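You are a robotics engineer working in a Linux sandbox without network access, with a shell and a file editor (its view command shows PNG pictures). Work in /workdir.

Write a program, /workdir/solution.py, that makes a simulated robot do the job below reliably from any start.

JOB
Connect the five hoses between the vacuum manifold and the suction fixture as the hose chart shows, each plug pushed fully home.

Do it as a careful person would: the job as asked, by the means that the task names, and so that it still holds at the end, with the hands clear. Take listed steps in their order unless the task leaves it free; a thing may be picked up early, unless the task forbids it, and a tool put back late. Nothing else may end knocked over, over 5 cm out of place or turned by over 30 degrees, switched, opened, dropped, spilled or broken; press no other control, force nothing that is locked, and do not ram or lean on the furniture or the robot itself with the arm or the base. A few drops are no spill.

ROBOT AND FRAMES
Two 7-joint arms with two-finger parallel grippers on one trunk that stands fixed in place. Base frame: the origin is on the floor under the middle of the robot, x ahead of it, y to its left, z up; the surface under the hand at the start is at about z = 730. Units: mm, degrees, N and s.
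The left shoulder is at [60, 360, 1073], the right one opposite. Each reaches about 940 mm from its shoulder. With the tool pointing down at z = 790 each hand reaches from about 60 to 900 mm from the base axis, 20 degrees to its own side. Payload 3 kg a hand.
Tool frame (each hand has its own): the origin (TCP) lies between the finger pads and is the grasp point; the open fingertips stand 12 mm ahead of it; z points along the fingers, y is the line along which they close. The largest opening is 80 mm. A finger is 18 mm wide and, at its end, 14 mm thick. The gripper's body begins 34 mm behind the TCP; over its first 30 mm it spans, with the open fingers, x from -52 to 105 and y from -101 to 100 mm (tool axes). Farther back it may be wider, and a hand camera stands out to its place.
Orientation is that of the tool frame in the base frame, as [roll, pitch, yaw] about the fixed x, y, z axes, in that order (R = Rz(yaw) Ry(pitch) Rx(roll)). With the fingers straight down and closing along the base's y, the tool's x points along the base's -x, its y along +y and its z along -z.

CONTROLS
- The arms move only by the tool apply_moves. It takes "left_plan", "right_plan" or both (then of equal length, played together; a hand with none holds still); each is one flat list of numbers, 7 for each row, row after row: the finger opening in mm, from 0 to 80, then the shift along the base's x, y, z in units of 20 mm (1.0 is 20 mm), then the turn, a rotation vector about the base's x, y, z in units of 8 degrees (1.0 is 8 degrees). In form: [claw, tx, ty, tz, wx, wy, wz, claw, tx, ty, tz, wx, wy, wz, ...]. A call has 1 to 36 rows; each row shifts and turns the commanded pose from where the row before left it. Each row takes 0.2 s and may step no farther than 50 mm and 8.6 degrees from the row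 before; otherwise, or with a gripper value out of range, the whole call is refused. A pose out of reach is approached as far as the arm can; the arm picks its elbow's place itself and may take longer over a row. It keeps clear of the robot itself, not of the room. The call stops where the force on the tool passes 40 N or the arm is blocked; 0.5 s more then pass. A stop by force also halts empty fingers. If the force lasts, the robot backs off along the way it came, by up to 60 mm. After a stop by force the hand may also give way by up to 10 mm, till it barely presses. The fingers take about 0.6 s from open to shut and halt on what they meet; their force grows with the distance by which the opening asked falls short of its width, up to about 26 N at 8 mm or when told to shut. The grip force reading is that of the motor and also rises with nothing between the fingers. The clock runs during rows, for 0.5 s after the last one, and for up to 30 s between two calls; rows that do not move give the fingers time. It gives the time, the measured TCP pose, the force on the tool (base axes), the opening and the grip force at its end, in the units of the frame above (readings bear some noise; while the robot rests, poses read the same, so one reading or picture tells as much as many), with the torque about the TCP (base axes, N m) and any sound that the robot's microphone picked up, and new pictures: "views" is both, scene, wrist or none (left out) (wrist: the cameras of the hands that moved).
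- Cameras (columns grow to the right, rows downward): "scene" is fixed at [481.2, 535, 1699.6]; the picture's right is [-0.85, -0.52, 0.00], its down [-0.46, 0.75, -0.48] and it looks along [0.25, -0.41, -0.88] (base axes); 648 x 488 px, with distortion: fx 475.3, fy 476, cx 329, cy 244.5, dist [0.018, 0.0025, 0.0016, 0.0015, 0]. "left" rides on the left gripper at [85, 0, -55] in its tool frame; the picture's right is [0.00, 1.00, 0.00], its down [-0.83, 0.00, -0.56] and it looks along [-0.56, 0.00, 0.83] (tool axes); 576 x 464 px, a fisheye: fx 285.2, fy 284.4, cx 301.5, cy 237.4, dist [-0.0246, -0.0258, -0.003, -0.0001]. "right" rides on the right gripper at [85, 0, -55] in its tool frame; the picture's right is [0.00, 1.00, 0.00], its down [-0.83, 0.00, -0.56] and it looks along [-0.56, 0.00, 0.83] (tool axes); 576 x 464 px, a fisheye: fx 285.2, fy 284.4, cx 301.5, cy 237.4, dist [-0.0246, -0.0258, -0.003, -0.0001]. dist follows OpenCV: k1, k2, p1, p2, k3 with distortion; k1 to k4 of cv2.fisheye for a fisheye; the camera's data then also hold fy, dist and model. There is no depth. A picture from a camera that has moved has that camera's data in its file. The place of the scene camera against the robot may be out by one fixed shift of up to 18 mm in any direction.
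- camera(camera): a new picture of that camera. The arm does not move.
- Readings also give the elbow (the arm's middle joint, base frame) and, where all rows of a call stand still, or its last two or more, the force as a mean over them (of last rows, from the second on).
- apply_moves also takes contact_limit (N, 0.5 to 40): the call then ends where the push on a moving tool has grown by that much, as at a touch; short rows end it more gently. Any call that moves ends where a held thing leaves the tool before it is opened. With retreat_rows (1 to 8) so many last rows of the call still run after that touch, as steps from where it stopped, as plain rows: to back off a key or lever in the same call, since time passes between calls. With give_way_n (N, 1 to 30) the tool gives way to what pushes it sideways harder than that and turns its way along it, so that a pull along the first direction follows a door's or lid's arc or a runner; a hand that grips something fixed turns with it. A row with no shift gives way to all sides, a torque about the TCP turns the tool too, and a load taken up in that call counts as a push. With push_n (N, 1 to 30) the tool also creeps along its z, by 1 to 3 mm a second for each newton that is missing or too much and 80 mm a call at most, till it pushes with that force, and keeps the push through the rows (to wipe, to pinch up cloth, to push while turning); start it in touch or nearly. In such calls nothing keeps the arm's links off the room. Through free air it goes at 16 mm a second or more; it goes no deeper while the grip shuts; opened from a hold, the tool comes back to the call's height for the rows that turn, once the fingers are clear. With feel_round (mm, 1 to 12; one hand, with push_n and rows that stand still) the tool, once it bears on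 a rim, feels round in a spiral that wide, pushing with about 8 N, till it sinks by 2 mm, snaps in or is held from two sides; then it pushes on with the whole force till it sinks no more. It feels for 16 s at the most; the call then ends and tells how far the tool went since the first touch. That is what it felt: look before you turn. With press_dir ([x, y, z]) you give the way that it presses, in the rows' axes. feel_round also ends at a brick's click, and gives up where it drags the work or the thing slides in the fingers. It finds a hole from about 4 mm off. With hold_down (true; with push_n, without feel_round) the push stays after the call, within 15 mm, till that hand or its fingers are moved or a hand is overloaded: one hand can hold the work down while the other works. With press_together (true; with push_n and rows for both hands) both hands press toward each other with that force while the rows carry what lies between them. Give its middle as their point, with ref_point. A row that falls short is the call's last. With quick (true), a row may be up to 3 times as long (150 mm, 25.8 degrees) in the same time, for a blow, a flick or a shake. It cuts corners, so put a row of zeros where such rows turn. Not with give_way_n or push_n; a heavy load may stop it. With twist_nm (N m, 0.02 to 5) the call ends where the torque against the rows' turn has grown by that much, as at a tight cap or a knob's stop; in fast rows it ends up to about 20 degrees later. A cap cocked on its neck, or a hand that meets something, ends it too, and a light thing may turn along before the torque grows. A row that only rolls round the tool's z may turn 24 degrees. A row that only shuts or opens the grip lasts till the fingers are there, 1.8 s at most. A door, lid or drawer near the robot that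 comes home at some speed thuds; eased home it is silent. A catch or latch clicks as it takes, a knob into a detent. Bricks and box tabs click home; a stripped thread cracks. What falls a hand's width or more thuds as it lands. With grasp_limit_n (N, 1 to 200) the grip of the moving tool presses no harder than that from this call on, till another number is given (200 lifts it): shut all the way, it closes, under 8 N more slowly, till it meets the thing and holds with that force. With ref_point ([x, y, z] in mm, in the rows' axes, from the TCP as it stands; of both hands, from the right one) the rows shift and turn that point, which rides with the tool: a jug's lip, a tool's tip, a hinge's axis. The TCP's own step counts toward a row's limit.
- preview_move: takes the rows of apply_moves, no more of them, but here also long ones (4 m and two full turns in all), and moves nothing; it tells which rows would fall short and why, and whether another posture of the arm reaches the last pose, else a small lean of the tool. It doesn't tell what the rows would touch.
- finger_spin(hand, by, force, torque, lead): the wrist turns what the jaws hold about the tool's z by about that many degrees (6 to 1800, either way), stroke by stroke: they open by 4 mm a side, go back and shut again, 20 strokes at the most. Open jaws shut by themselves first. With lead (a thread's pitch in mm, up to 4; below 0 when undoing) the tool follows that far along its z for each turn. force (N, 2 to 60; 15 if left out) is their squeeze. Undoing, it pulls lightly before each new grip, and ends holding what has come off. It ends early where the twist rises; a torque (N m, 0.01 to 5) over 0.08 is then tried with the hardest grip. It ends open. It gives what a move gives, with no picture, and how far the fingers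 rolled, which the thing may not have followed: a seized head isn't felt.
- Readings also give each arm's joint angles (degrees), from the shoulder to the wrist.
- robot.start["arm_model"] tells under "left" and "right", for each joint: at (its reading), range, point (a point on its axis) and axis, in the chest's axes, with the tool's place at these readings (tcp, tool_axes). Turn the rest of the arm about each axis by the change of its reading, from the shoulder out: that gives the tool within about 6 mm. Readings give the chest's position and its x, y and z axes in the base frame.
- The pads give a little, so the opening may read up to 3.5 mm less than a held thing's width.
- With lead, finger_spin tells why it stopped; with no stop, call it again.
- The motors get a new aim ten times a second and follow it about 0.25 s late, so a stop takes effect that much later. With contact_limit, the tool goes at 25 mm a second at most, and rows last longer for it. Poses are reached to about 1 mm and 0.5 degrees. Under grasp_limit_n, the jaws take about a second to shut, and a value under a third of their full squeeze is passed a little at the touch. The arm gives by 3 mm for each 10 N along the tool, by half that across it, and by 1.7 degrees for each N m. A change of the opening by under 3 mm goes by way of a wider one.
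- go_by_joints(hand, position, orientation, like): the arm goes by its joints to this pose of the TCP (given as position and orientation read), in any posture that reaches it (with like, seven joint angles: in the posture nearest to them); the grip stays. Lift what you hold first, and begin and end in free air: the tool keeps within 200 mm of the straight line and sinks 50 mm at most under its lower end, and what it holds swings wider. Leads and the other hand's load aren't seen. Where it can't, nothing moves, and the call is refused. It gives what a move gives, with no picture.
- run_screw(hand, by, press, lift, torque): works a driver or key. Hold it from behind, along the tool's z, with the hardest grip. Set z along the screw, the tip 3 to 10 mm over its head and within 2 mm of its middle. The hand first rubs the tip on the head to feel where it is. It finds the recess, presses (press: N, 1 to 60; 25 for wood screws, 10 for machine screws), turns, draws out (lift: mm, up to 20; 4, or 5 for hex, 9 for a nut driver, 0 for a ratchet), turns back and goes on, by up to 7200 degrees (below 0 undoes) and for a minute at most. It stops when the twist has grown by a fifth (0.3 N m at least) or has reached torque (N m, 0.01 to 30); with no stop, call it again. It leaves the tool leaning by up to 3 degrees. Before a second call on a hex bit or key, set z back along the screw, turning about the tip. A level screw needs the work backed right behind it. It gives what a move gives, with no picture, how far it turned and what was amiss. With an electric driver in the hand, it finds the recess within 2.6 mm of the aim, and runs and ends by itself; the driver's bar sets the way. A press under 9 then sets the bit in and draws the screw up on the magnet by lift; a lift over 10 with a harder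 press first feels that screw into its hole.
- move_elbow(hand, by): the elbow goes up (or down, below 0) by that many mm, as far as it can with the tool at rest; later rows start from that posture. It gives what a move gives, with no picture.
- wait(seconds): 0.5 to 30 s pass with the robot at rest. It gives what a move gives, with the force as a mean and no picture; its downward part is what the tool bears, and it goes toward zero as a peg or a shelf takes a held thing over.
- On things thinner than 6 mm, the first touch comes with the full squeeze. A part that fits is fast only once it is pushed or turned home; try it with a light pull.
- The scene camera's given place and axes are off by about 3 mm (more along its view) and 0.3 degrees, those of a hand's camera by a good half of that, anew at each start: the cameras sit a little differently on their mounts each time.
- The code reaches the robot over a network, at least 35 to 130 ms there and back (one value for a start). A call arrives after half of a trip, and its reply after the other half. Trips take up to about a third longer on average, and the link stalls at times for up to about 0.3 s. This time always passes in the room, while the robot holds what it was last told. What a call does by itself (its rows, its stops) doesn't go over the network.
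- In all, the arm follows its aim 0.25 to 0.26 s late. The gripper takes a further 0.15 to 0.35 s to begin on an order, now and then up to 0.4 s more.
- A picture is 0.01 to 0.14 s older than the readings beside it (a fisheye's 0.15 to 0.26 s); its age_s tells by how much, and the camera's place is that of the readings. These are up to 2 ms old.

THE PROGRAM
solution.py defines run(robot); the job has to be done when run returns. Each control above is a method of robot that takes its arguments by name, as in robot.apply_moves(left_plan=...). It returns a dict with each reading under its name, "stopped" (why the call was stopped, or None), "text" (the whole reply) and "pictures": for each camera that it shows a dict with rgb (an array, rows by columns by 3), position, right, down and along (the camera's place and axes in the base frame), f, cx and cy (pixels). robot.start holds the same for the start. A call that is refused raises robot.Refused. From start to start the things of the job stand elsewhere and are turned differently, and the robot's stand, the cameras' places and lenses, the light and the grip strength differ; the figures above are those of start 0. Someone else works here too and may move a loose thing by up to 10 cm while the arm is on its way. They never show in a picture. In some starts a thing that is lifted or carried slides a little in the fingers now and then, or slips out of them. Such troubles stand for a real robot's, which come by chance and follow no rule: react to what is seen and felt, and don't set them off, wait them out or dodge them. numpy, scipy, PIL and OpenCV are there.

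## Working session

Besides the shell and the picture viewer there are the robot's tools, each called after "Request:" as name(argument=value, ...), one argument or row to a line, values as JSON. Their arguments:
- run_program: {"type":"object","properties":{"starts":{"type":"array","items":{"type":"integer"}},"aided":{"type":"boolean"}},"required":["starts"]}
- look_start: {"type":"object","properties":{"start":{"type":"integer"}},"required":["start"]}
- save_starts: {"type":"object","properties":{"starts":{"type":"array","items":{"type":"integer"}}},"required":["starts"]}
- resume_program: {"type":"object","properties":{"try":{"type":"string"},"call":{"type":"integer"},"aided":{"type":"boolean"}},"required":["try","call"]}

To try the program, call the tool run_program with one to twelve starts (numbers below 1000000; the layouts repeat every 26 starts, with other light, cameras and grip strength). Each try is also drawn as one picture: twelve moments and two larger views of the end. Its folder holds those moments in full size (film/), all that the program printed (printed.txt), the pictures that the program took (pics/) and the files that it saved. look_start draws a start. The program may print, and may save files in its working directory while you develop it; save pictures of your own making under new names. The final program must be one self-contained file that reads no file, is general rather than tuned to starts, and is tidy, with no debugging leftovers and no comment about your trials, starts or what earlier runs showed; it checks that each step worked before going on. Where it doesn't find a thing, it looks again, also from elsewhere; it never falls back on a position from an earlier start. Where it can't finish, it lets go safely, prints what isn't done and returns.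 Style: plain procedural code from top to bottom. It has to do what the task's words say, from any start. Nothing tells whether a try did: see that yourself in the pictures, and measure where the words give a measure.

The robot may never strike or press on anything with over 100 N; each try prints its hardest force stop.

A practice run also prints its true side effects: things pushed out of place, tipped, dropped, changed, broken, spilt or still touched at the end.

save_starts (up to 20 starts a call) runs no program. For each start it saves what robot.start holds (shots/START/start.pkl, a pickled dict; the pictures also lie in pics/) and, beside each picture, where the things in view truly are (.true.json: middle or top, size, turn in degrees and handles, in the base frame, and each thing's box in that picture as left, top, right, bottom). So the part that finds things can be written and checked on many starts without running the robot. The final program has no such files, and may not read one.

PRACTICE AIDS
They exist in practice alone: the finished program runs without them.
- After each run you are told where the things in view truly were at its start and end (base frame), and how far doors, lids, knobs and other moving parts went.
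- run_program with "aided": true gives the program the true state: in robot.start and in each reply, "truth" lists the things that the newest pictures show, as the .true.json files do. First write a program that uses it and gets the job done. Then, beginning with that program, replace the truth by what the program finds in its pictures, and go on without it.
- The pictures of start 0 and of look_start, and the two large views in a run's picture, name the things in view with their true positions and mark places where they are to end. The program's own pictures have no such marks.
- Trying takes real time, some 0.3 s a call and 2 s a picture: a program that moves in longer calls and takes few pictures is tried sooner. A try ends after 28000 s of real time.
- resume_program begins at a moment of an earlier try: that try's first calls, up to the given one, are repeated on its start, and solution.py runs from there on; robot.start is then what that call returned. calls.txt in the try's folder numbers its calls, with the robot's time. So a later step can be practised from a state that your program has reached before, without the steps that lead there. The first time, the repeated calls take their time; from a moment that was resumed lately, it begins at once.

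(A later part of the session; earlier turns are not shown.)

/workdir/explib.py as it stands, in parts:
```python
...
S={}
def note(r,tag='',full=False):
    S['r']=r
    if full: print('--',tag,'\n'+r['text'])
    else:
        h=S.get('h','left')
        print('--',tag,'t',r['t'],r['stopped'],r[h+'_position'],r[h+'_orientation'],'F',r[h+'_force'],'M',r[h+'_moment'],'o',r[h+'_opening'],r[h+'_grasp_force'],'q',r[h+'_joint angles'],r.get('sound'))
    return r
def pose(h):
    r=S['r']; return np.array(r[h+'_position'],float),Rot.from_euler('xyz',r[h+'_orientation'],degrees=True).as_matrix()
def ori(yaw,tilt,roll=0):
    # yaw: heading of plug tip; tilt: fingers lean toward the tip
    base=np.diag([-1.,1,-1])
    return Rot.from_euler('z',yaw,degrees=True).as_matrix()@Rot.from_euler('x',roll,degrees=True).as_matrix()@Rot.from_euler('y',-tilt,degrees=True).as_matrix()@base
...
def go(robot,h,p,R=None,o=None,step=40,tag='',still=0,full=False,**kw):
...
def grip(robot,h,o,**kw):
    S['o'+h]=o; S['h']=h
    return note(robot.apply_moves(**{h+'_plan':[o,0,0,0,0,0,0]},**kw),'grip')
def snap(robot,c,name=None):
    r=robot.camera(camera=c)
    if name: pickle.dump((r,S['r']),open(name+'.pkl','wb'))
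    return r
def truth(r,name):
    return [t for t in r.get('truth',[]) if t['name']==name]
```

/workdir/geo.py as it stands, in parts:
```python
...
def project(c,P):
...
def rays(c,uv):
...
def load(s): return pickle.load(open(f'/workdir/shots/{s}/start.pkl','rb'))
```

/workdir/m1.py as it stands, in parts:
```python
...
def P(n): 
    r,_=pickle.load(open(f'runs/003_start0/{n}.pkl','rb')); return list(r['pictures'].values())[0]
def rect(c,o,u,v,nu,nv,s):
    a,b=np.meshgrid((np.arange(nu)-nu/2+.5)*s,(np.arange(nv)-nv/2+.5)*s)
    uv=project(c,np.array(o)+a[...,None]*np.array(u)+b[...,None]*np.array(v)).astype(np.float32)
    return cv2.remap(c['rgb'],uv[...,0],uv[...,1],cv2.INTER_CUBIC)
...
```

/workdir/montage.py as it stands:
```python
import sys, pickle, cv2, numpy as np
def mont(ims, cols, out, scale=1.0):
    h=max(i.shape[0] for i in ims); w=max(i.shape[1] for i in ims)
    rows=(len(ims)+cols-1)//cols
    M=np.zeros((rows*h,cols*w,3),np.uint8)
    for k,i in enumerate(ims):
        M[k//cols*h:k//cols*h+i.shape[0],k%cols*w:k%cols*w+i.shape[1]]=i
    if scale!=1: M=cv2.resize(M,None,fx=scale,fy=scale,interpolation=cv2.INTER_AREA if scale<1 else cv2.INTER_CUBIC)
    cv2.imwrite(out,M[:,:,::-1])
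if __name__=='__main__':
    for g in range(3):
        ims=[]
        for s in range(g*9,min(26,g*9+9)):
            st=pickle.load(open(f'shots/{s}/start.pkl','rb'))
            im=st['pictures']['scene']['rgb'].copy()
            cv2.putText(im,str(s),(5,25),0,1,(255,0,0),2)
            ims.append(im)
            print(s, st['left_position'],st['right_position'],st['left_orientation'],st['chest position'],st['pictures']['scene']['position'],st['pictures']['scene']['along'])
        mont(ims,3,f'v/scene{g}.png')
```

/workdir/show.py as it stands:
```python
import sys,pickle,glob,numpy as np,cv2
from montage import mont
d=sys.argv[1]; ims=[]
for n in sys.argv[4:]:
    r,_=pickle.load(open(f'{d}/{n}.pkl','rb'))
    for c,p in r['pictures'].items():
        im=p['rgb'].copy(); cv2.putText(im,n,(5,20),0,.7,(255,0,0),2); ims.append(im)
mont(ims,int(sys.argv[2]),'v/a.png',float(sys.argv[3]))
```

View /workdir/v/a.png

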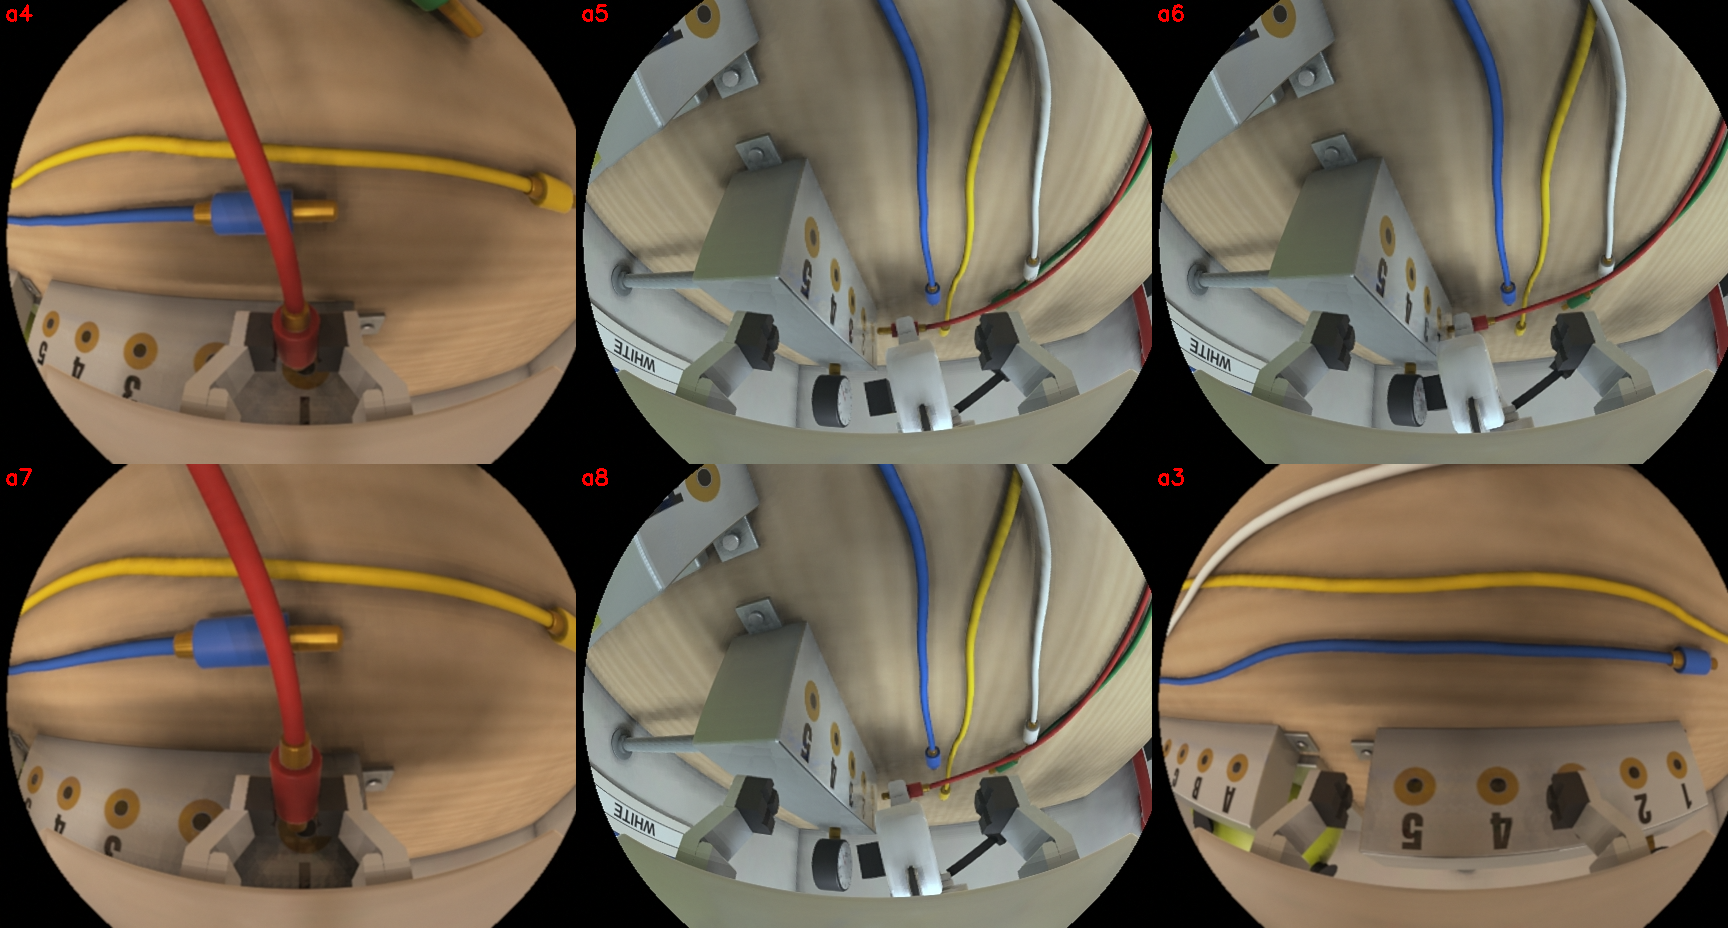

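```bash
cd /workdir; cat > e3.py <<'E'
def fine(robot,h,p,R=None,tag=''):
    for i in range(3):
        go(robot,h,p,R,still=2,tag=tag)
        if np.linalg.norm(pose(h)[0]-p)<0.4: break
def run(robot):
    note(robot.start,'start')
    T=18
    go(robot,'left',[542,398,830],ori(92,T),o=30)
    fine(robot,'left',[542,398,760],ori(92,T))
    go(robot,'left',[542,398,738],ori(92,T),contact_limit=4,step=5)
    p,R=pose('left')
    grip(robot,'left',0)
    go(robot,'right',[720,330,790],ori(160,10),still=3) if 0 else None
    p,R=pose('left')
    off=R.T@(np.array([542,408,738.])-p); print('off',off)
    go(robot,'left',p+[0,0,80])
    go(robot,'left',[640,166,850],ori(0,T),still=3)
    go(robot,'right',[620,0,890],ori(90,35),still=3)
    r=snap(robot,'right','a1'); print(truth(r,'red hose plug'))
    go(robot,'right',[640,0,960],ori(90,35),still=3)
    r=snap(robot,'right','a2')
    go(robot,'right',[770,-40,840],ori(80,25),still=3)
    r=snap(robot,'right','a3')
    R=ori(0,T)
    def tcp(x): return np.array([x-26,166.7,768.5])-R@off
    fine(robot,'left',tcp(802),R)
    r=snap(robot,'left','a4'); print(truth(r,'red hose plug'))
    r=snap(robot,'right','a5'); print(truth(r,'red hose plug'))
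    S['h']='left'
    r=note(robot.apply_moves(left_plan=[0]*7*5,push_n=15,feel_round=4,press_dir=[1,0,0]),'feel',full=True)
    r=snap(robot,'right','a6'); print(truth(r,'red hose plug'))
    r=snap(robot,'left','a7'); print(truth(r,'red hose plug'))
    for i in range(8):
        r=note(robot.apply_moves(left_plan=[0,0.1,0,0,0,0,0]+[0]*14),'in %d'%i)
        if 'click' in r['text']: print(r['text'])
        if np.linalg.norm(r['left_force'])>20: break
    r=snap(robot,'right','a8'); print(truth(r,'red hose plug'))
    for i in range(12):
        r=note(robot.apply_moves(left_plan=[0,-0.1,0,0,0,0,0]+[0]*14),'out %d'%i)
        if r['left_force'][0]>16 : break
    r=snap(robot,'right','a9'); print(truth(r,'red hose plug'))
E
cat explib.py e3.py > solution.py
```

```text
(no output)
```

Request:
run_program(
  starts=[0],
  aided=true,
)

```text
start 0: the program ran to its end; ended at 50 s after 39 calls; force stops 0; side effects: red hose a is still touched; picture: runs/005_start0/film.png
truly, at the start (base frame, mm): red hose middle [548.0, 139.0, 735.0]; red hose plug middle [542.0, 408.0, 738.0], turned 2.0 degrees; red hose plug middle [527.0, -127.0, 738.0], turned 169.0 degrees; yellow hose middle [702.0, 111.0, 734.0]; yellow hose plug middle [720.0, 379.0, 738.0], turned -1.0 degrees; yellow hose plug middle [663.0, -155.0, 738.0], turned 166.0 degrees; green hose middle [564.0, 37.0, 736.0]; green hose plug middle [652.0, 287.0, 738.0], turned -32.0 degrees; green hose plug middle [524.0, -227.0, 738.0], turned 171.0 degrees; blue hose middle [746.0, -25.0, 734.0]; blue hose plug middle [737.0, 244.0, 738.0], turned 17.0 degrees; blue hose plug middle [755.0, -294.0, 738.0], turned 14.0 degrees; white hose middle [689.0, -52.0, 735.0]; white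 hose plug middle [634.0, 211.0, 738.0], turned -169.0 degrees; white hose plug middle [731.0, -317.0, 738.0], turned 8.0 degrees
truly, at the end (base frame, mm): red hose middle [591.0, 58.0, 742.0]; red hose plug middle [779.0, 169.0, 771.0], turned -89.0 degrees; red hose plug middle [513.0, -179.0, 738.0], turned 166.0 degrees; yellow hose middle [702.0, 111.0, 734.0]; yellow hose plug middle [720.0, 379.0, 738.0], turned -1.0 degrees; yellow hose plug middle [663.0, -155.0, 738.0], turned 166.0 degrees; green hose middle [559.0, 35.0, 736.0]; green hose plug middle [648.0, 284.0, 738.0], turned 151.0 degrees; green hose plug middle [531.0, -230.0, 738.0], turned -8.0 degrees; blue hose middle [746.0, -25.0, 734.0]; blue hose plug middle [737.0, 244.0, 738.0], turned 17.0 degrees; white hose middle [689.0, -52.0, 735.0]; white hose plug middle [634.0, 211.0, 738.0], turned -169.0 degrees
, 23.5, 26.2] None
-- in 2 t 35.8 None [785.6, 169.4, 775.9] [179.4, 16.7, -179.8] F [-21.3, 3.1, 4.3] M [0.04, 0.0, 0.04] o 15.2 26.2 q [14.1, 53.3, 0.7, 87.2, -13.2, 24.1, 26.1] None
[{'name': 'red hose plug', 'centre': [796.0, 170.0, 770.0], 'size': [16.0, 16.0, 52.0], 'yaw': -89.0, 'tilt': 90, 'foot_top_z': [759.0, 781.0]}]
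-- out 0 t 37.1 None [785.6, 169.4, 775.9] [179.5, 16.8, -179.8] F [-12.8, 1.3, 2.3] M [-0.02, 0.03, -0.04] o 15.2 26.3 q [14.1, 53.2, 0.7, 87.4, -13.2, 23.7, 26.1] None
-- out 1 t 38.4 None [785.5, 169.5, 775.8] [179.5, 17.0, -179.8] F [-5.6, 1.0, 1.4] M [0.01, 0.04, -0.03] o 15.2 26.8 q [14.1, 53.2, 0.7, 87.6, -13.2, 23.5, 26.1] None
-- out 2 t 39.6 None [785.5, 169.5, 775.7] [179.6, 17.1, -179.8] F [0.1, -0.4, 0.1] M [0.0, 0.06, -0.03] o 15.2 25.6 q [14.1, 53.1, 0.7, 87.7, -13.2, 23.2, 26.1] None
-- out 3 t 40.7 None [785.4, 169.5, 775.7] [179.6, 17.2, -179.8] F [7.3, -0.3, -0.7] M [-0.03, 0.03, -0.07] o 15.2 26.2 q [14.2, 53.1, 0.6, 88.0, -13.3, 22.9, 26.2] None
-- out 4 t 41.9 None [783.6, 169.6, 775.8] [179.6, 17.3, -179.8] F [8.2, -0.6, -2.4] M [0.0, -0.01, -0.02] o 15.2 26.3 q [14.3, 52.8, 0.5, 88.5, -13.3, 22.6, 26.4] None
-- out 5 t 43.0 None [781.9, 169.6, 775.7] [179.6, 17.3, -179.8] F [9.5, -0.2, -1.7] M [-0.02, 0.0, -0.02] o 15.2 25.7 q [14.4, 52.5, 0.4, 89.0, -13.4, 22.4, 26.5] None
-- out 6 t 44.2 None [778.0, 169.4, 776.0] [179.5, 17.2, -179.7] F [3.1, 1.1, 0.5] M [-0.02, -0.03, 0.01] o 15.2 26.1 q [14.6, 52.0, 0.3, 89.9, -13.4, 22.0, 26.8] None
-- out 7 t 45.4 None [776.1, 169.1, 775.9] [179.6, 17.2, -179.7] F [3.1, 1.6, -0.8] M [0.01, 0.04, 0.08] o 15.2 25.8 q [14.7, 51.7, 0.1, 90.5, -13.5, 21.8, 27.0] None
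-- out 8 t 46.6 None [773.3, 169.6, 775.9] [179.5, 17.0, -179.7] F [-1.5, 1.1, -1.2] M [0.03, 0.06, 0.04] o 15.2 26.5 q [14.7, 51.4, 0.2, 91.1, -13.5, 21.7, 27.0] None
-- out 9 t 47.7 None [772.0, 169.2, 776.2] [179.5, 17.0, -179.7] F [1.0, 1.1, -1.6] M [0.0, 0.08, 0.04] o 15.2 26.2 q [14.8, 51.1, 0.1, 91.6, -13.5, 21.5, 27.1] None
-- out 10 t 48.9 None [769.9, 169.0, 777.0] [179.6, 17.2, -179.8] F [0.0, -0.4, -0.2] M [-0.01, -0.01, -0.03] o 15.2 25.4 q [14.9, 50.7, 0.0, 92.3, -13.6, 21.0, 27.2] None
-- out 11 t 50.0 None [768.5, 168.7, 776.6] [179.6, 17.1, -179.8] F [0.6, -0.3, 0.5] M [-0.01, -0.04, -0.03] o 15.2 26.0 q [15.0, 50.6, 0.0, 92.6, -13.7, 20.9, 27.3] None
[{'name': 'red hose plug', 'centre': [779.0, 169.0, 771.0], 'size': [16.0, 16.0, 52.0], 'yaw': -89.0, 'tilt': 90, 'foot_top_z': [760.0, 781.0]}]
```

```bash
cd /workdir; sed 's/ q \[.*//' runs/005_start0/printed.txt | cut -c1-330 | grep -v -e ^right_ -e ^chest | head -42; python3 show.py runs/005_start0 3 1.1 a1 a2 a3 a4 a5 a6 
```

```text
-- start t 0.0 None [542.9, 239.3, 1039.3] [180.0, 0.0, 180.0] F [0.1, -0.8, 0.8] M [-0.04, 0.01, 0.02] o 80.1 0.0
--  t 3.1 None [541.9, 398.7, 830.7] [179.7, 18.0, -88.0] F [0.3, -0.5, 0.7] M [0.01, 0.02, 0.03] o 30.2 0.1
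--  t 4.5 None [541.4, 398.8, 758.9] [-179.6, 18.2, -87.9] F [0.4, 0.0, -0.2] M [-0.02, 0.02, 0.0] o 30.2 0.0
--  t 5.7 None [542.7, 397.9, 760.3] [179.9, 17.9, -88.0] F [0.5, 0.0, 0.2] M [0.0, 0.01, -0.02] o 30.2 0.0
--  t 6.8 None [542.0, 397.2, 760.2] [179.9, 17.9, -88.1] F [-0.4, 0.4, -0.2] M [0.01, -0.01, -0.04] o 30.2 0.0
--  t 8.5 stopped in row 5 (left hand): the force on the tool changed by as much as was asked; the commanded pose now lies on the row's line, as far along as the tool got [541.5, 396.8, 744.4] [179.9, 17.9, -88.1] F [0.1, -0.6, 0.7] M [-0.06, -0.02, 0.01] o 30.1 0.0
-- grip t 9.7 None [541.4, 397.0, 744.4] [179.9, 17.9, -88.1] F [0.0, -0.1, -0.1] M [-0.02, 0.01, 0.01] o 15.2 25.9
off [-8.47577103 -0.98089193  9.46145636]
--  t 10.7 None [539.7, 397.6, 824.1] [179.9, 17.9, -88.1] F [-0.3, -0.1, 0.1] M [0.01, 0.01, 0.0] o 15.2 26.1
--  t 14.2 None [644.6, 165.9, 850.1] [-179.7, 18.3, -179.7] F [0.4, 0.1, -0.8] M [0.0, 0.0, 0.0] o 15.2 25.9
--  t 17.8 None [618.7, -1.4, 890.5] [-180.0, 35.0, -90.2] F [-0.6, 0.5, 0.0] M [0.01, -0.01, 0.0] o 80.2 0.1
[{'name': 'red hose plug', 'centre': [655.0, 166.0, 844.0], 'size': [16.0, 16.0, 52.0], 'yaw': -87.0, 'tilt': 91, 'foot_top_z': [833.0, 855.0]}, {'name': 'red hose plug', 'centre': [507.0, -175.0, 738.0], 'size': [16.0, 16.0, 52.0], 'yaw': 162.0, 'tilt': 90, 'foot_top_z': [728.0, 748.0]}]
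--  t 19.4 None [638.9, 0.8, 958.5] [179.9, 34.9, -90.2] F [0.6, -0.4, -0.8] M [0.02, 0.01, 0.02] o 80.2 0.1
--  t 21.7 None [772.4, -40.1, 841.3] [179.9, 25.1, -99.8] F [0.1, 0.3, -1.5] M [0.0, 0.0, 0.0] o 80.2 0.1
--  t 23.5 None [763.7, 166.8, 774.7] [-179.9, 17.8, 179.8] F [-1.0, 0.7, 0.3] M [0.02, 0.0, -0.03] o 15.2 25.9
--  t 24.7 None [764.6, 168.2, 776.3] [-179.9, 17.8, 179.8] F [-0.1, 0.8, 0.1] M [0.03, 0.0, -0.07] o 15.2 25.9
--  t 25.8 None [765.2, 167.6, 774.6] [179.9, 18.3, -179.9] F [-0.4, -0.8, -0.4] M [0.01, 0.03, -0.01] o 15.2 25.3
[{'name': 'red hose plug', 'centre': [776.0, 168.0, 769.0], 'size': [16.0, 16.0, 52.0], 'yaw': -88.0, 'tilt': 91, 'foot_top_z': [758.0, 780.0]}]
[{'name': 'red hose plug', 'centre': [776.0, 168.0, 769.0], 'size': [16.0, 16.0, 52.0], 'yaw': -88.0, 'tilt': 91, 'foot_top_z': [758.0, 780.0]}]
-- feel 
t: 32.1
left_position: [785.4, 169.4, 776.1]
left_orientation: [179.6, 17.2, -179.8]
left_force: [-0.1, -0.5, -0.9]
left_mean force: [-6.56, 0.6, 0.51]
left_moment: [-0.04, 0.02, -0.02]
left_opening: 15.2
left_grasp_force: 26.0
left_joint angles: [14.2, 53.0, 0.6, 87.9, -13.3, 23.1, 26.2]
left_elbow: [355.4, 285.2, 1198.2]
left joints allow a turn about the tool's z of: [260.0, -130.0]
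the left tool went since the first touch: [15.9, 2.3, 2.3]
heard: snap
stopped in row 5 (left hand): it sank and bears again, or is held from two sides; the commanded pose is now the measured one
[{'name': 'red hose plug', 'centre': [796.0, 170.0, 770.0], 'size': [16.0, 16.0, 52.0], 'yaw': -90.0, 'tilt': 90, 'foot_top_z': [759.0, 781.0]}]
[{'name': 'red hose plug', 'centre': [796.0, 170.0, 770.0], 'size': [16.0, 16.0, 52.0], 'yaw': -90.0, 'tilt': 90, 'foot_top_z': [759.0, 781.0]}]
-- in 0 t 33.5 None [785.4, 169.4, 776.1] [179.5, 17.1, -179.8] F [-7.1, 0.5, 2.3] M [-0.02, -0.07, 0.0] o 15.2 25.5
-- in 1 t 34.6 None [785.4, 169.4, 776.2] [179.5, 17.0, -179.8] F [-14.3, 1.8, 2.9] M [0.0, -0.02, -0.03] o 15.2 25.3
-- in 2 t 35.8 None [785.6, 169.4, 775.9] [179.4, 16.7, -179.8] F [-21.3, 3.1, 4.3] M [0.04, 0.0, 0.04] o 15.2 26.2
[{'name': 'red hose plug', 'centre': [796.0, 170.0, 770.0], 'size': [16.0, 16.0, 52.0], 'yaw': -89.0, 'tilt': 90, 'foot_top_z': [759.0, 781.0]}]
-- out 0 t 37.1 None [785.6, 169.4, 775.9] [179.5, 16.8, -179.8] F [-12.8, 1.3, 2.3] M [-0.02, 0.03, -0.04] o 15.2 26.3
-- out 1 t 38.4 None [785.5, 169.5, 775.8] [179.5, 17.0, -179.8] F [-5.6, 1.0, 1.4] M [0.01, 0.04, -0.03] o 15.2 26.8
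```

View /workdir/v/a.png

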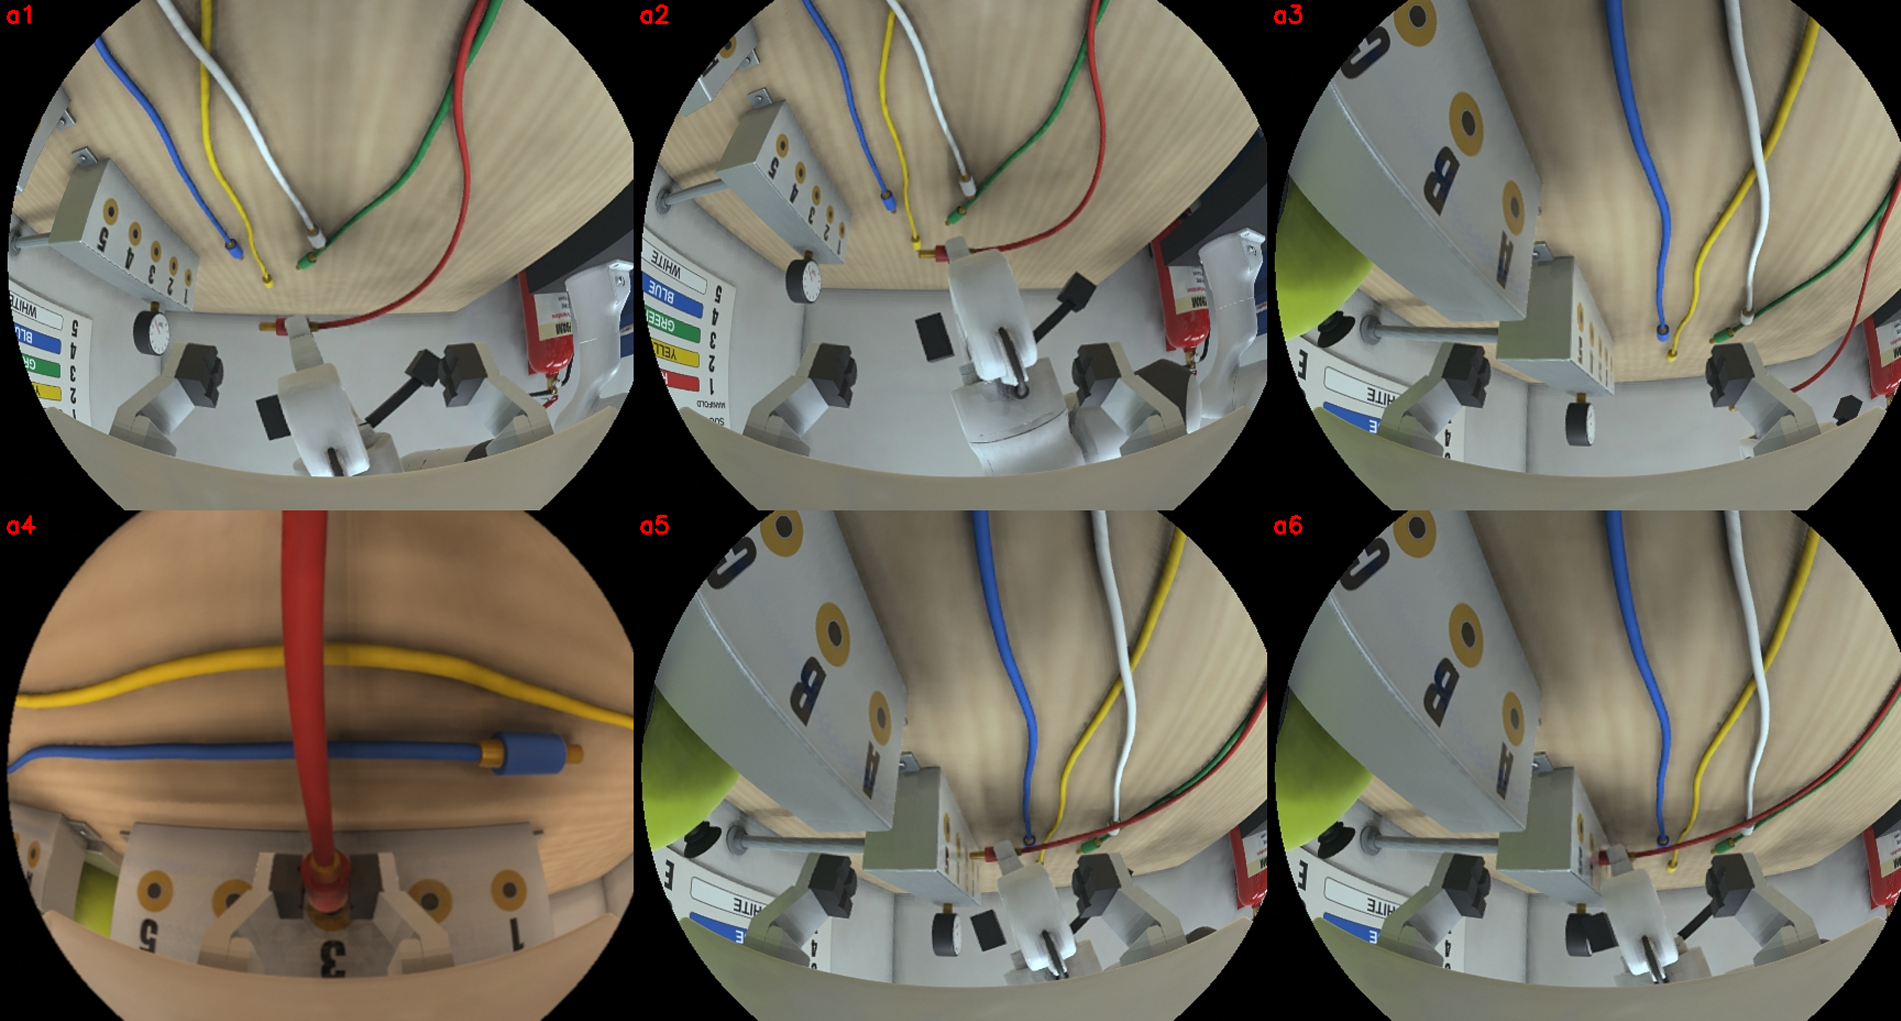

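```bash
cd /workdir; cat > m3.py <<'E'
from geo import *
from m1 import rect
from montage import mont
from scipy.spatial.transform import Rotation as Rot
ims=[]
for n,yy in [('a1',0),('a2',0),('a1',-85),('a2',-85)]:
    r,st=pickle.load(open(f'runs/005_start0/{n}.pkl','rb')); c=r['pictures']['right']
    p=np.array(st['left_position']);R=Rot.from_euler('xyz',st['left_orientation'],degrees=True).as_matrix()
    im=rect(c,p+R@[20,yy,-50],R[:,0],R[:,2],800,600,.25)
    for x in range(-80,121,20):
        u=int((x-20)/.25+400); cv2.line(im,(u,0),(u,600),(255,255,0) if x else (255,0,0),1); cv2.putText(im,str(x),(u+2,12),0,.45,(255,0,0),1)
    for z in range(-120,21,20):
        v=int((z+50)/.25+300); cv2.line(im,(0,v),(800,v),(255,255,0) if z else (255,0,0),1); cv2.putText(im,str(z),(2,v-2),0,.45,(255,0,0),1)
    ims.append(im)
mont(ims,2,'v/a.png')
E
python3 m3.py
```

```text
(no output)
```

View /workdir/v/a.png

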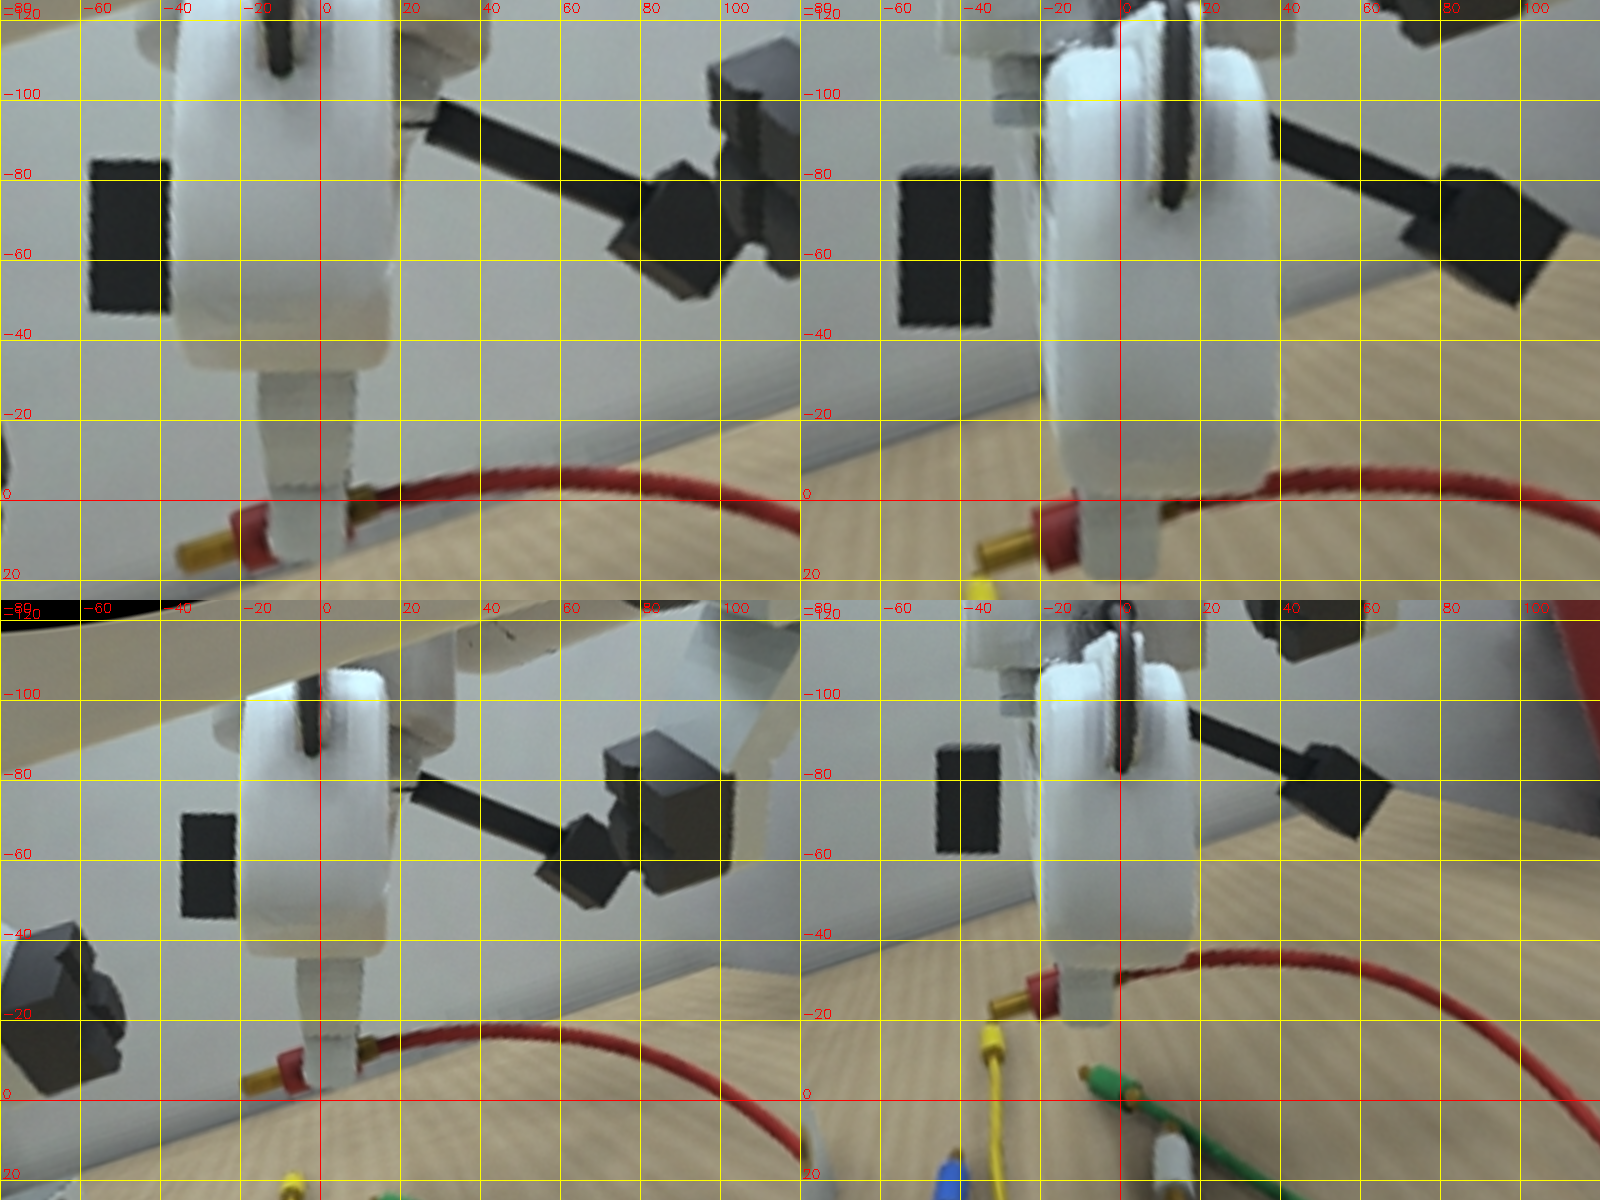

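```bash
cd /workdir; python3 -c "import matplotlib; print(matplotlib.__version__)"; cat > m4.py <<'E'
from geo import *
import json
from montage import mont
COL={'red':(255,0,0),'yellow':(220,200,0),'green':(0,170,0),'blue':(0,0,255),'white':(0,200,200),'table':(120,120,120),'brass':(160,80,0)}
img=np.full((900,1800,3),255,np.uint8); stats={k:[] for k in COL}
for s in range(26):
    st=load(s)
    for cam in ['left','right']:
        c=st['pictures'][cam]; rgb=c['rgb'].astype(np.float32)
        g=np.stack(np.meshgrid(np.arange(450,720,5),np.arange(-250,400,5),[730]),-1).reshape(-1,3)
        uv=project(c,g).round().astype(int); ok=(np.hypot(uv[:,0]-c['cx'],uv[:,1]-c['cy'])<220)&(uv[:,1]<300)&(uv[:,1]>0)
        tp=rgb[uv[ok,1],uv[ok,0]]; T=np.median(tp,0)
        if cam=='left' and s<26: print(s,T,c['f'],c['cx'],c['cy'],c['rgb'].shape)
        stats['table']+=list(tp[::40]/T)
        for t in json.load(open(f'shots/{s}/pics/000_{cam}.true.json'))['things']:
            if 'plug' in t['name'] and 'box' in t:
                b=t['box']
                if b[2]-b[0]<25: continue
                x,y=project(c,t['centre']).round().astype(int)
                if 0<x<rgb.shape[1]-2 and y>2: stats[t['name'].split()[0]]+=list(rgb[y-2:y+3,x,:]/T)
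for k,v in stats.items():
    if not v: continue
    v=np.log(np.array(v)+.02); u=v[:,0]-v[:,1]; w=v[:,2]-v[:,1]; l=v.mean(1)
    print(k,len(v),np.percentile(u,[5,50,95]).round(2),np.percentile(w,[5,50,95]).round(2),np.percentile(v[:,1],[5,50,95]).round(2))
    for a,b,cc in zip(u,w,v[:,1]):
        cv2.circle(img,(int(450+a*220),int(400-b*220)),1,COL[k],-1); cv2.circle(img,(int(1350+cc*300),int(400-b*220)),1,COL[k],-1)
cv2.imwrite('v/a.png',cv2.resize(img[:,:,::-1],None,fx=.7,fy=.7,interpolation=cv2.INTER_AREA))
E
python3 m4.py
```

```text
0 [205. 165. 120.] 285.2 301.5 237.4 (464, 576, 3)
1 [188. 164. 125.] 285.2 301.5 237.4 (464, 576, 3)
2 [169. 151. 117.] 285.2 301.5 237.4 (464, 576, 3)
3 [192. 173. 132.] 285.2 301.5 237.4 (464, 576, 3)
4 [184. 171. 133.] 285.2 301.5 237.4 (464, 576, 3)
5 [188. 165. 123.] 285.2 301.5 237.4 (464, 576, 3)
6 [159. 147. 122.] 285.2 301.5 237.4 (464, 576, 3)
7 [210. 177. 136.] 285.2 301.5 237.4 (464, 576, 3)
8 [246. 233. 188.] 285.2 301.5 237.4 (464, 576, 3)
9 [178. 162. 123.] 285.2 301.5 237.4 (464, 576, 3)
10 [158. 138. 105.] 285.2 301.5 237.4 (464, 576, 3)
11 [149. 135. 103.] 285.2 301.5 237.4 (464, 576, 3)
12 [168. 148. 114.] 285.2 301.5 237.4 (464, 576, 3)
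13 [170. 159. 120.] 285.2 301.5 237.4 (464, 576, 3)
14 [172. 143. 105.] 285.2 301.5 237.4 (464, 576, 3)
15 [172. 159. 130.] 285.2 301.5 237.4 (464, 576, 3)
16 [196. 180. 143.] 285.2 301.5 237.4 (464, 576, 3)
17 [213. 191. 148.] 285.2 301.5 237.4 (464, 576, 3)
18 [169. 149. 117.] 285.2 301.5 237.4 (464, 576, 3)
19 [188. 160. 120.] 285.2 301.5 237.4 (464, 576, 3)
20 [143. 122.  93.] 285.2 301.5 237.4 (464, 576, 3)
21 [246. 214. 166.] 285.2 301.5 237.4 (464, 576, 3)
22 [207. 176. 131.] 285.2 301.5 237.4 (464, 576, 3)
23 [195. 180. 147.] 285.2 301.5 237.4 (464, 576, 3)
24 [177. 161. 125.] 285.2 301.5 237.4 (464, 576, 3)
25 [185. 163. 122.] 285.2 301.5 237.4 (464, 576, 3)
red 260 [0.6  0.77 0.88] [0.09 0.16 0.2 ] [-0.98 -0.73 -0.42]
yellow 255 [-0.09 -0.02  0.02] [-1.04 -0.85 -0.68] [0.04 0.2  0.31]
green 250 [-0.89 -0.78 -0.65] [-0.32 -0.25 -0.17] [-0.31 -0.11  0.12]
blue 260 [-0.52 -0.44 -0.37] [0.65 0.74 0.79] [-0.58 -0.36 -0.18]
white 270 [-0.2  -0.17 -0.13] [0.18 0.21 0.26] [0.19 0.37 0.51]
table 6442 [-0.12 -0.    0.03] [-0.14  0.    0.14] [-0.35  0.02  0.14]Traceback (most recent call last):
  File "<string>", line 1, in <module>
    import matplotlib; print(matplotlib.__version__)
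    ^^^^^^^^^^^^^^^^^
ModuleNotFoundError: No module named 'matplotlib'
```

View /workdir/v/a.png

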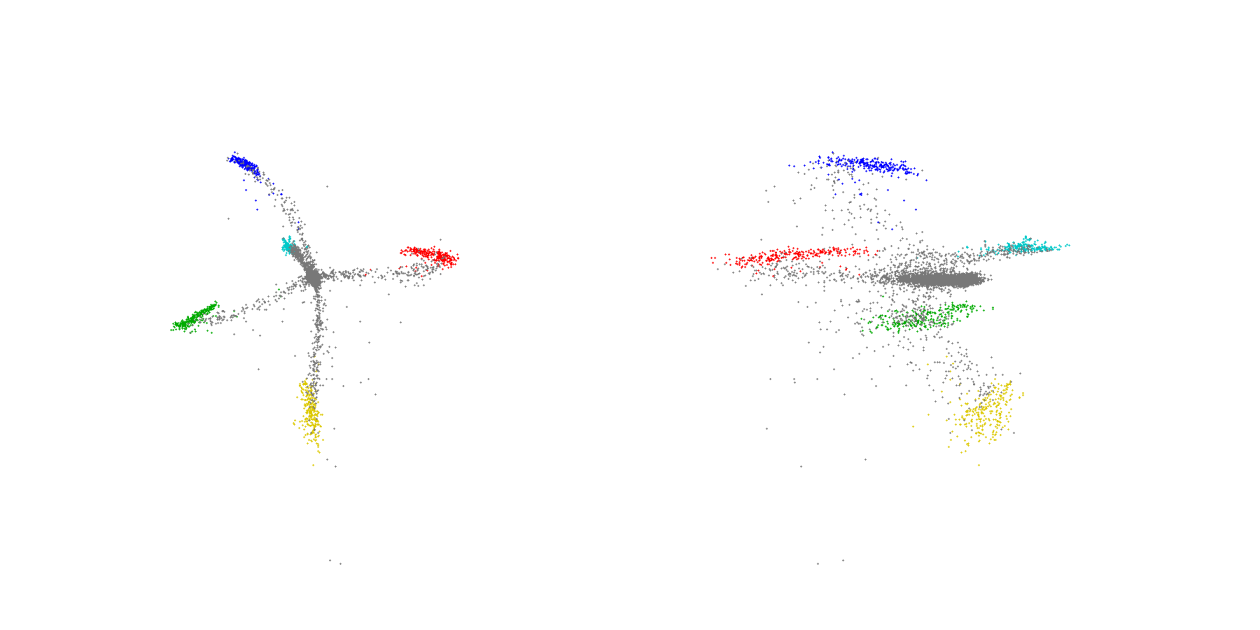

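```bash
cd /workdir; cat > m5.py <<'E'
from geo import *
import json
from scipy import ndimage as ndi
def wood(c):
    g=np.stack(np.meshgrid(np.arange(420,720,5),np.arange(-250,400,5),[730]),-1).reshape(-1,3)
    uv=project(c,g).round().astype(int); ok=(np.hypot(uv[:,0]-c['cx'],uv[:,1]-c['cy'])<220)&(uv[:,1]<300)&(uv[:,1]>0)
    return np.median(c['rgb'][uv[ok,1],uv[ok,0]],0)
def chroma(rgb,T):
    l=np.log(rgb.astype(np.float32)/T+.02); return l[...,0]-l[...,1],l[...,2]-l[...,1],l[...,1]
def rings(c):
    u,v,l=chroma(c['rgb'],wood(c))
    m=(v<-0.2)&(u>-0.12)&(u<0.45)
    f=ndi.binary_fill_holes(m); lab,n=ndi.label(f); out=[]
    for i,sl in enumerate(ndi.find_objects(lab)):
        yy,xx=np.nonzero(lab[sl]==i+1)
        if len(yy)<20: continue
        yy+=sl[0].start; xx+=sl[1].start
        d=rays(c,[xx.mean(),yy.mean()])
        if d[2]>-0.05 or d[0]<0.1: continue
        P=c['position']+d*(770-c['position'][2])/d[2]
        D=rays(c,np.c_[xx,yy]); Q=c['position']+D*((P[0]-c['position'][0])/D[:,0])[:,None]-P
        sd=np.sqrt(np.linalg.eigvalsh(np.cov(Q[:,1:].T))); r=np.linalg.norm(Q,axis=1)
        if sd[0]>4 and sd[1]<7.5 and (r<4).any() and l[yy,xx][r<4].mean()<l[yy,xx][r>6].mean()-.1: out.append(P)
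    return np.array(out).reshape(-1,3)
for s in range(26):
    st=load(s); A=np.vstack([rings(st['pictures'][c]) for c in ['left','right']]); A=A[np.argsort(-A[:,1])]
    G=[]
    for p in A:
        if G and abs(G[-1][0][1]-p[1])<20: G[-1].append(p)
        else: G.append([p])
    G=np.array([np.mean(g,0) for g in G]); X=np.median(G[:,0])
    seen={}
    for c in ['scene','left','right']:
        for t in json.load(open(f'shots/{s}/pics/000_{c}.true.json'))['things']:
            if 'plug' in t['name']: seen[(t['name'],tuple(t['centre']))]=t
    print(s,len(G),'x',G[[0,4,-5,-1],0].round(),'y',G[[0,4,-5,-1],1].round(),'near:',' '.join('%s(%d,%d)'%(k[0][0],X-k[1][0],k[1][1]-G[0,1]+244) for k in seen if X-k[1][0]<115))
E
python3 m5.py
```

```text
0 6 x [804. 804. 804. 809.] y [ 257.   77.  212. -188.] near: y(83,366) b(66,231) b(48,-306) w(72,-329)
1 7 x [801. 806. 801. 806.] y [ 260. -141.  170. -230.] near: y(93,213) b(45,184) b(1,-351)
2 10 x [755. 754. 755. 755.] y [ 360.  179.   51. -130.] near: r(-130,29) y(72,323) y(17,-207) g(78,171) b(77,226) b(44,-308)
3 6 x [804. 803. 803. 803.] y [  81. -185.  -50. -230.] near: b(81,409) b(94,-127)
4 6 x [804. 801. 804. 802.] y [ 213. -186.  168. -231.] near: y(101,-90) b(43,296) b(95,-238)Traceback (most recent call last):
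  File "/workdir/m5.py", line 36, in <module>
    print(s,len(G),'x',G[[0,4,-5,-1],0].round(),'y',G[[0,4,-5,-1],1].round(),'near:',' '.join('%s(%d,%d)'%(k[0][0],X-k[1][0],k[1][1]-G[0,1]+244) for k in seen if X-k[1][0]<115))
                       ~^^^^^^^^^^^^^^^
IndexError: index 4 is out of bounds for axis 0 with size 4
```

```bash
cd /workdir; cat > m6.py <<'E'
exec(open('m5.py').read().split('for s in range(26)')[0])
from montage import mont
ims=[]
for s in [0,3,5,8]:
    c=load(s)['pictures']['left']; u,v,l=chroma(c['rgb'],wood(c))
    y=int(project(c,[800,c['position'][1],770])[1])
    sl=np.s_[y-40:y+40,100:400]
    ims+=[c['rgb'][sl],np.dstack([np.clip(v[sl]*200+160,0,255)]*3).astype(np.uint8),np.dstack([np.clip(u[sl]*400+128,0,255)]*3).astype(np.uint8)]
mont(ims,3,'v/a.png',2)
E
python3 m6.py
```

```text
(no output)
```

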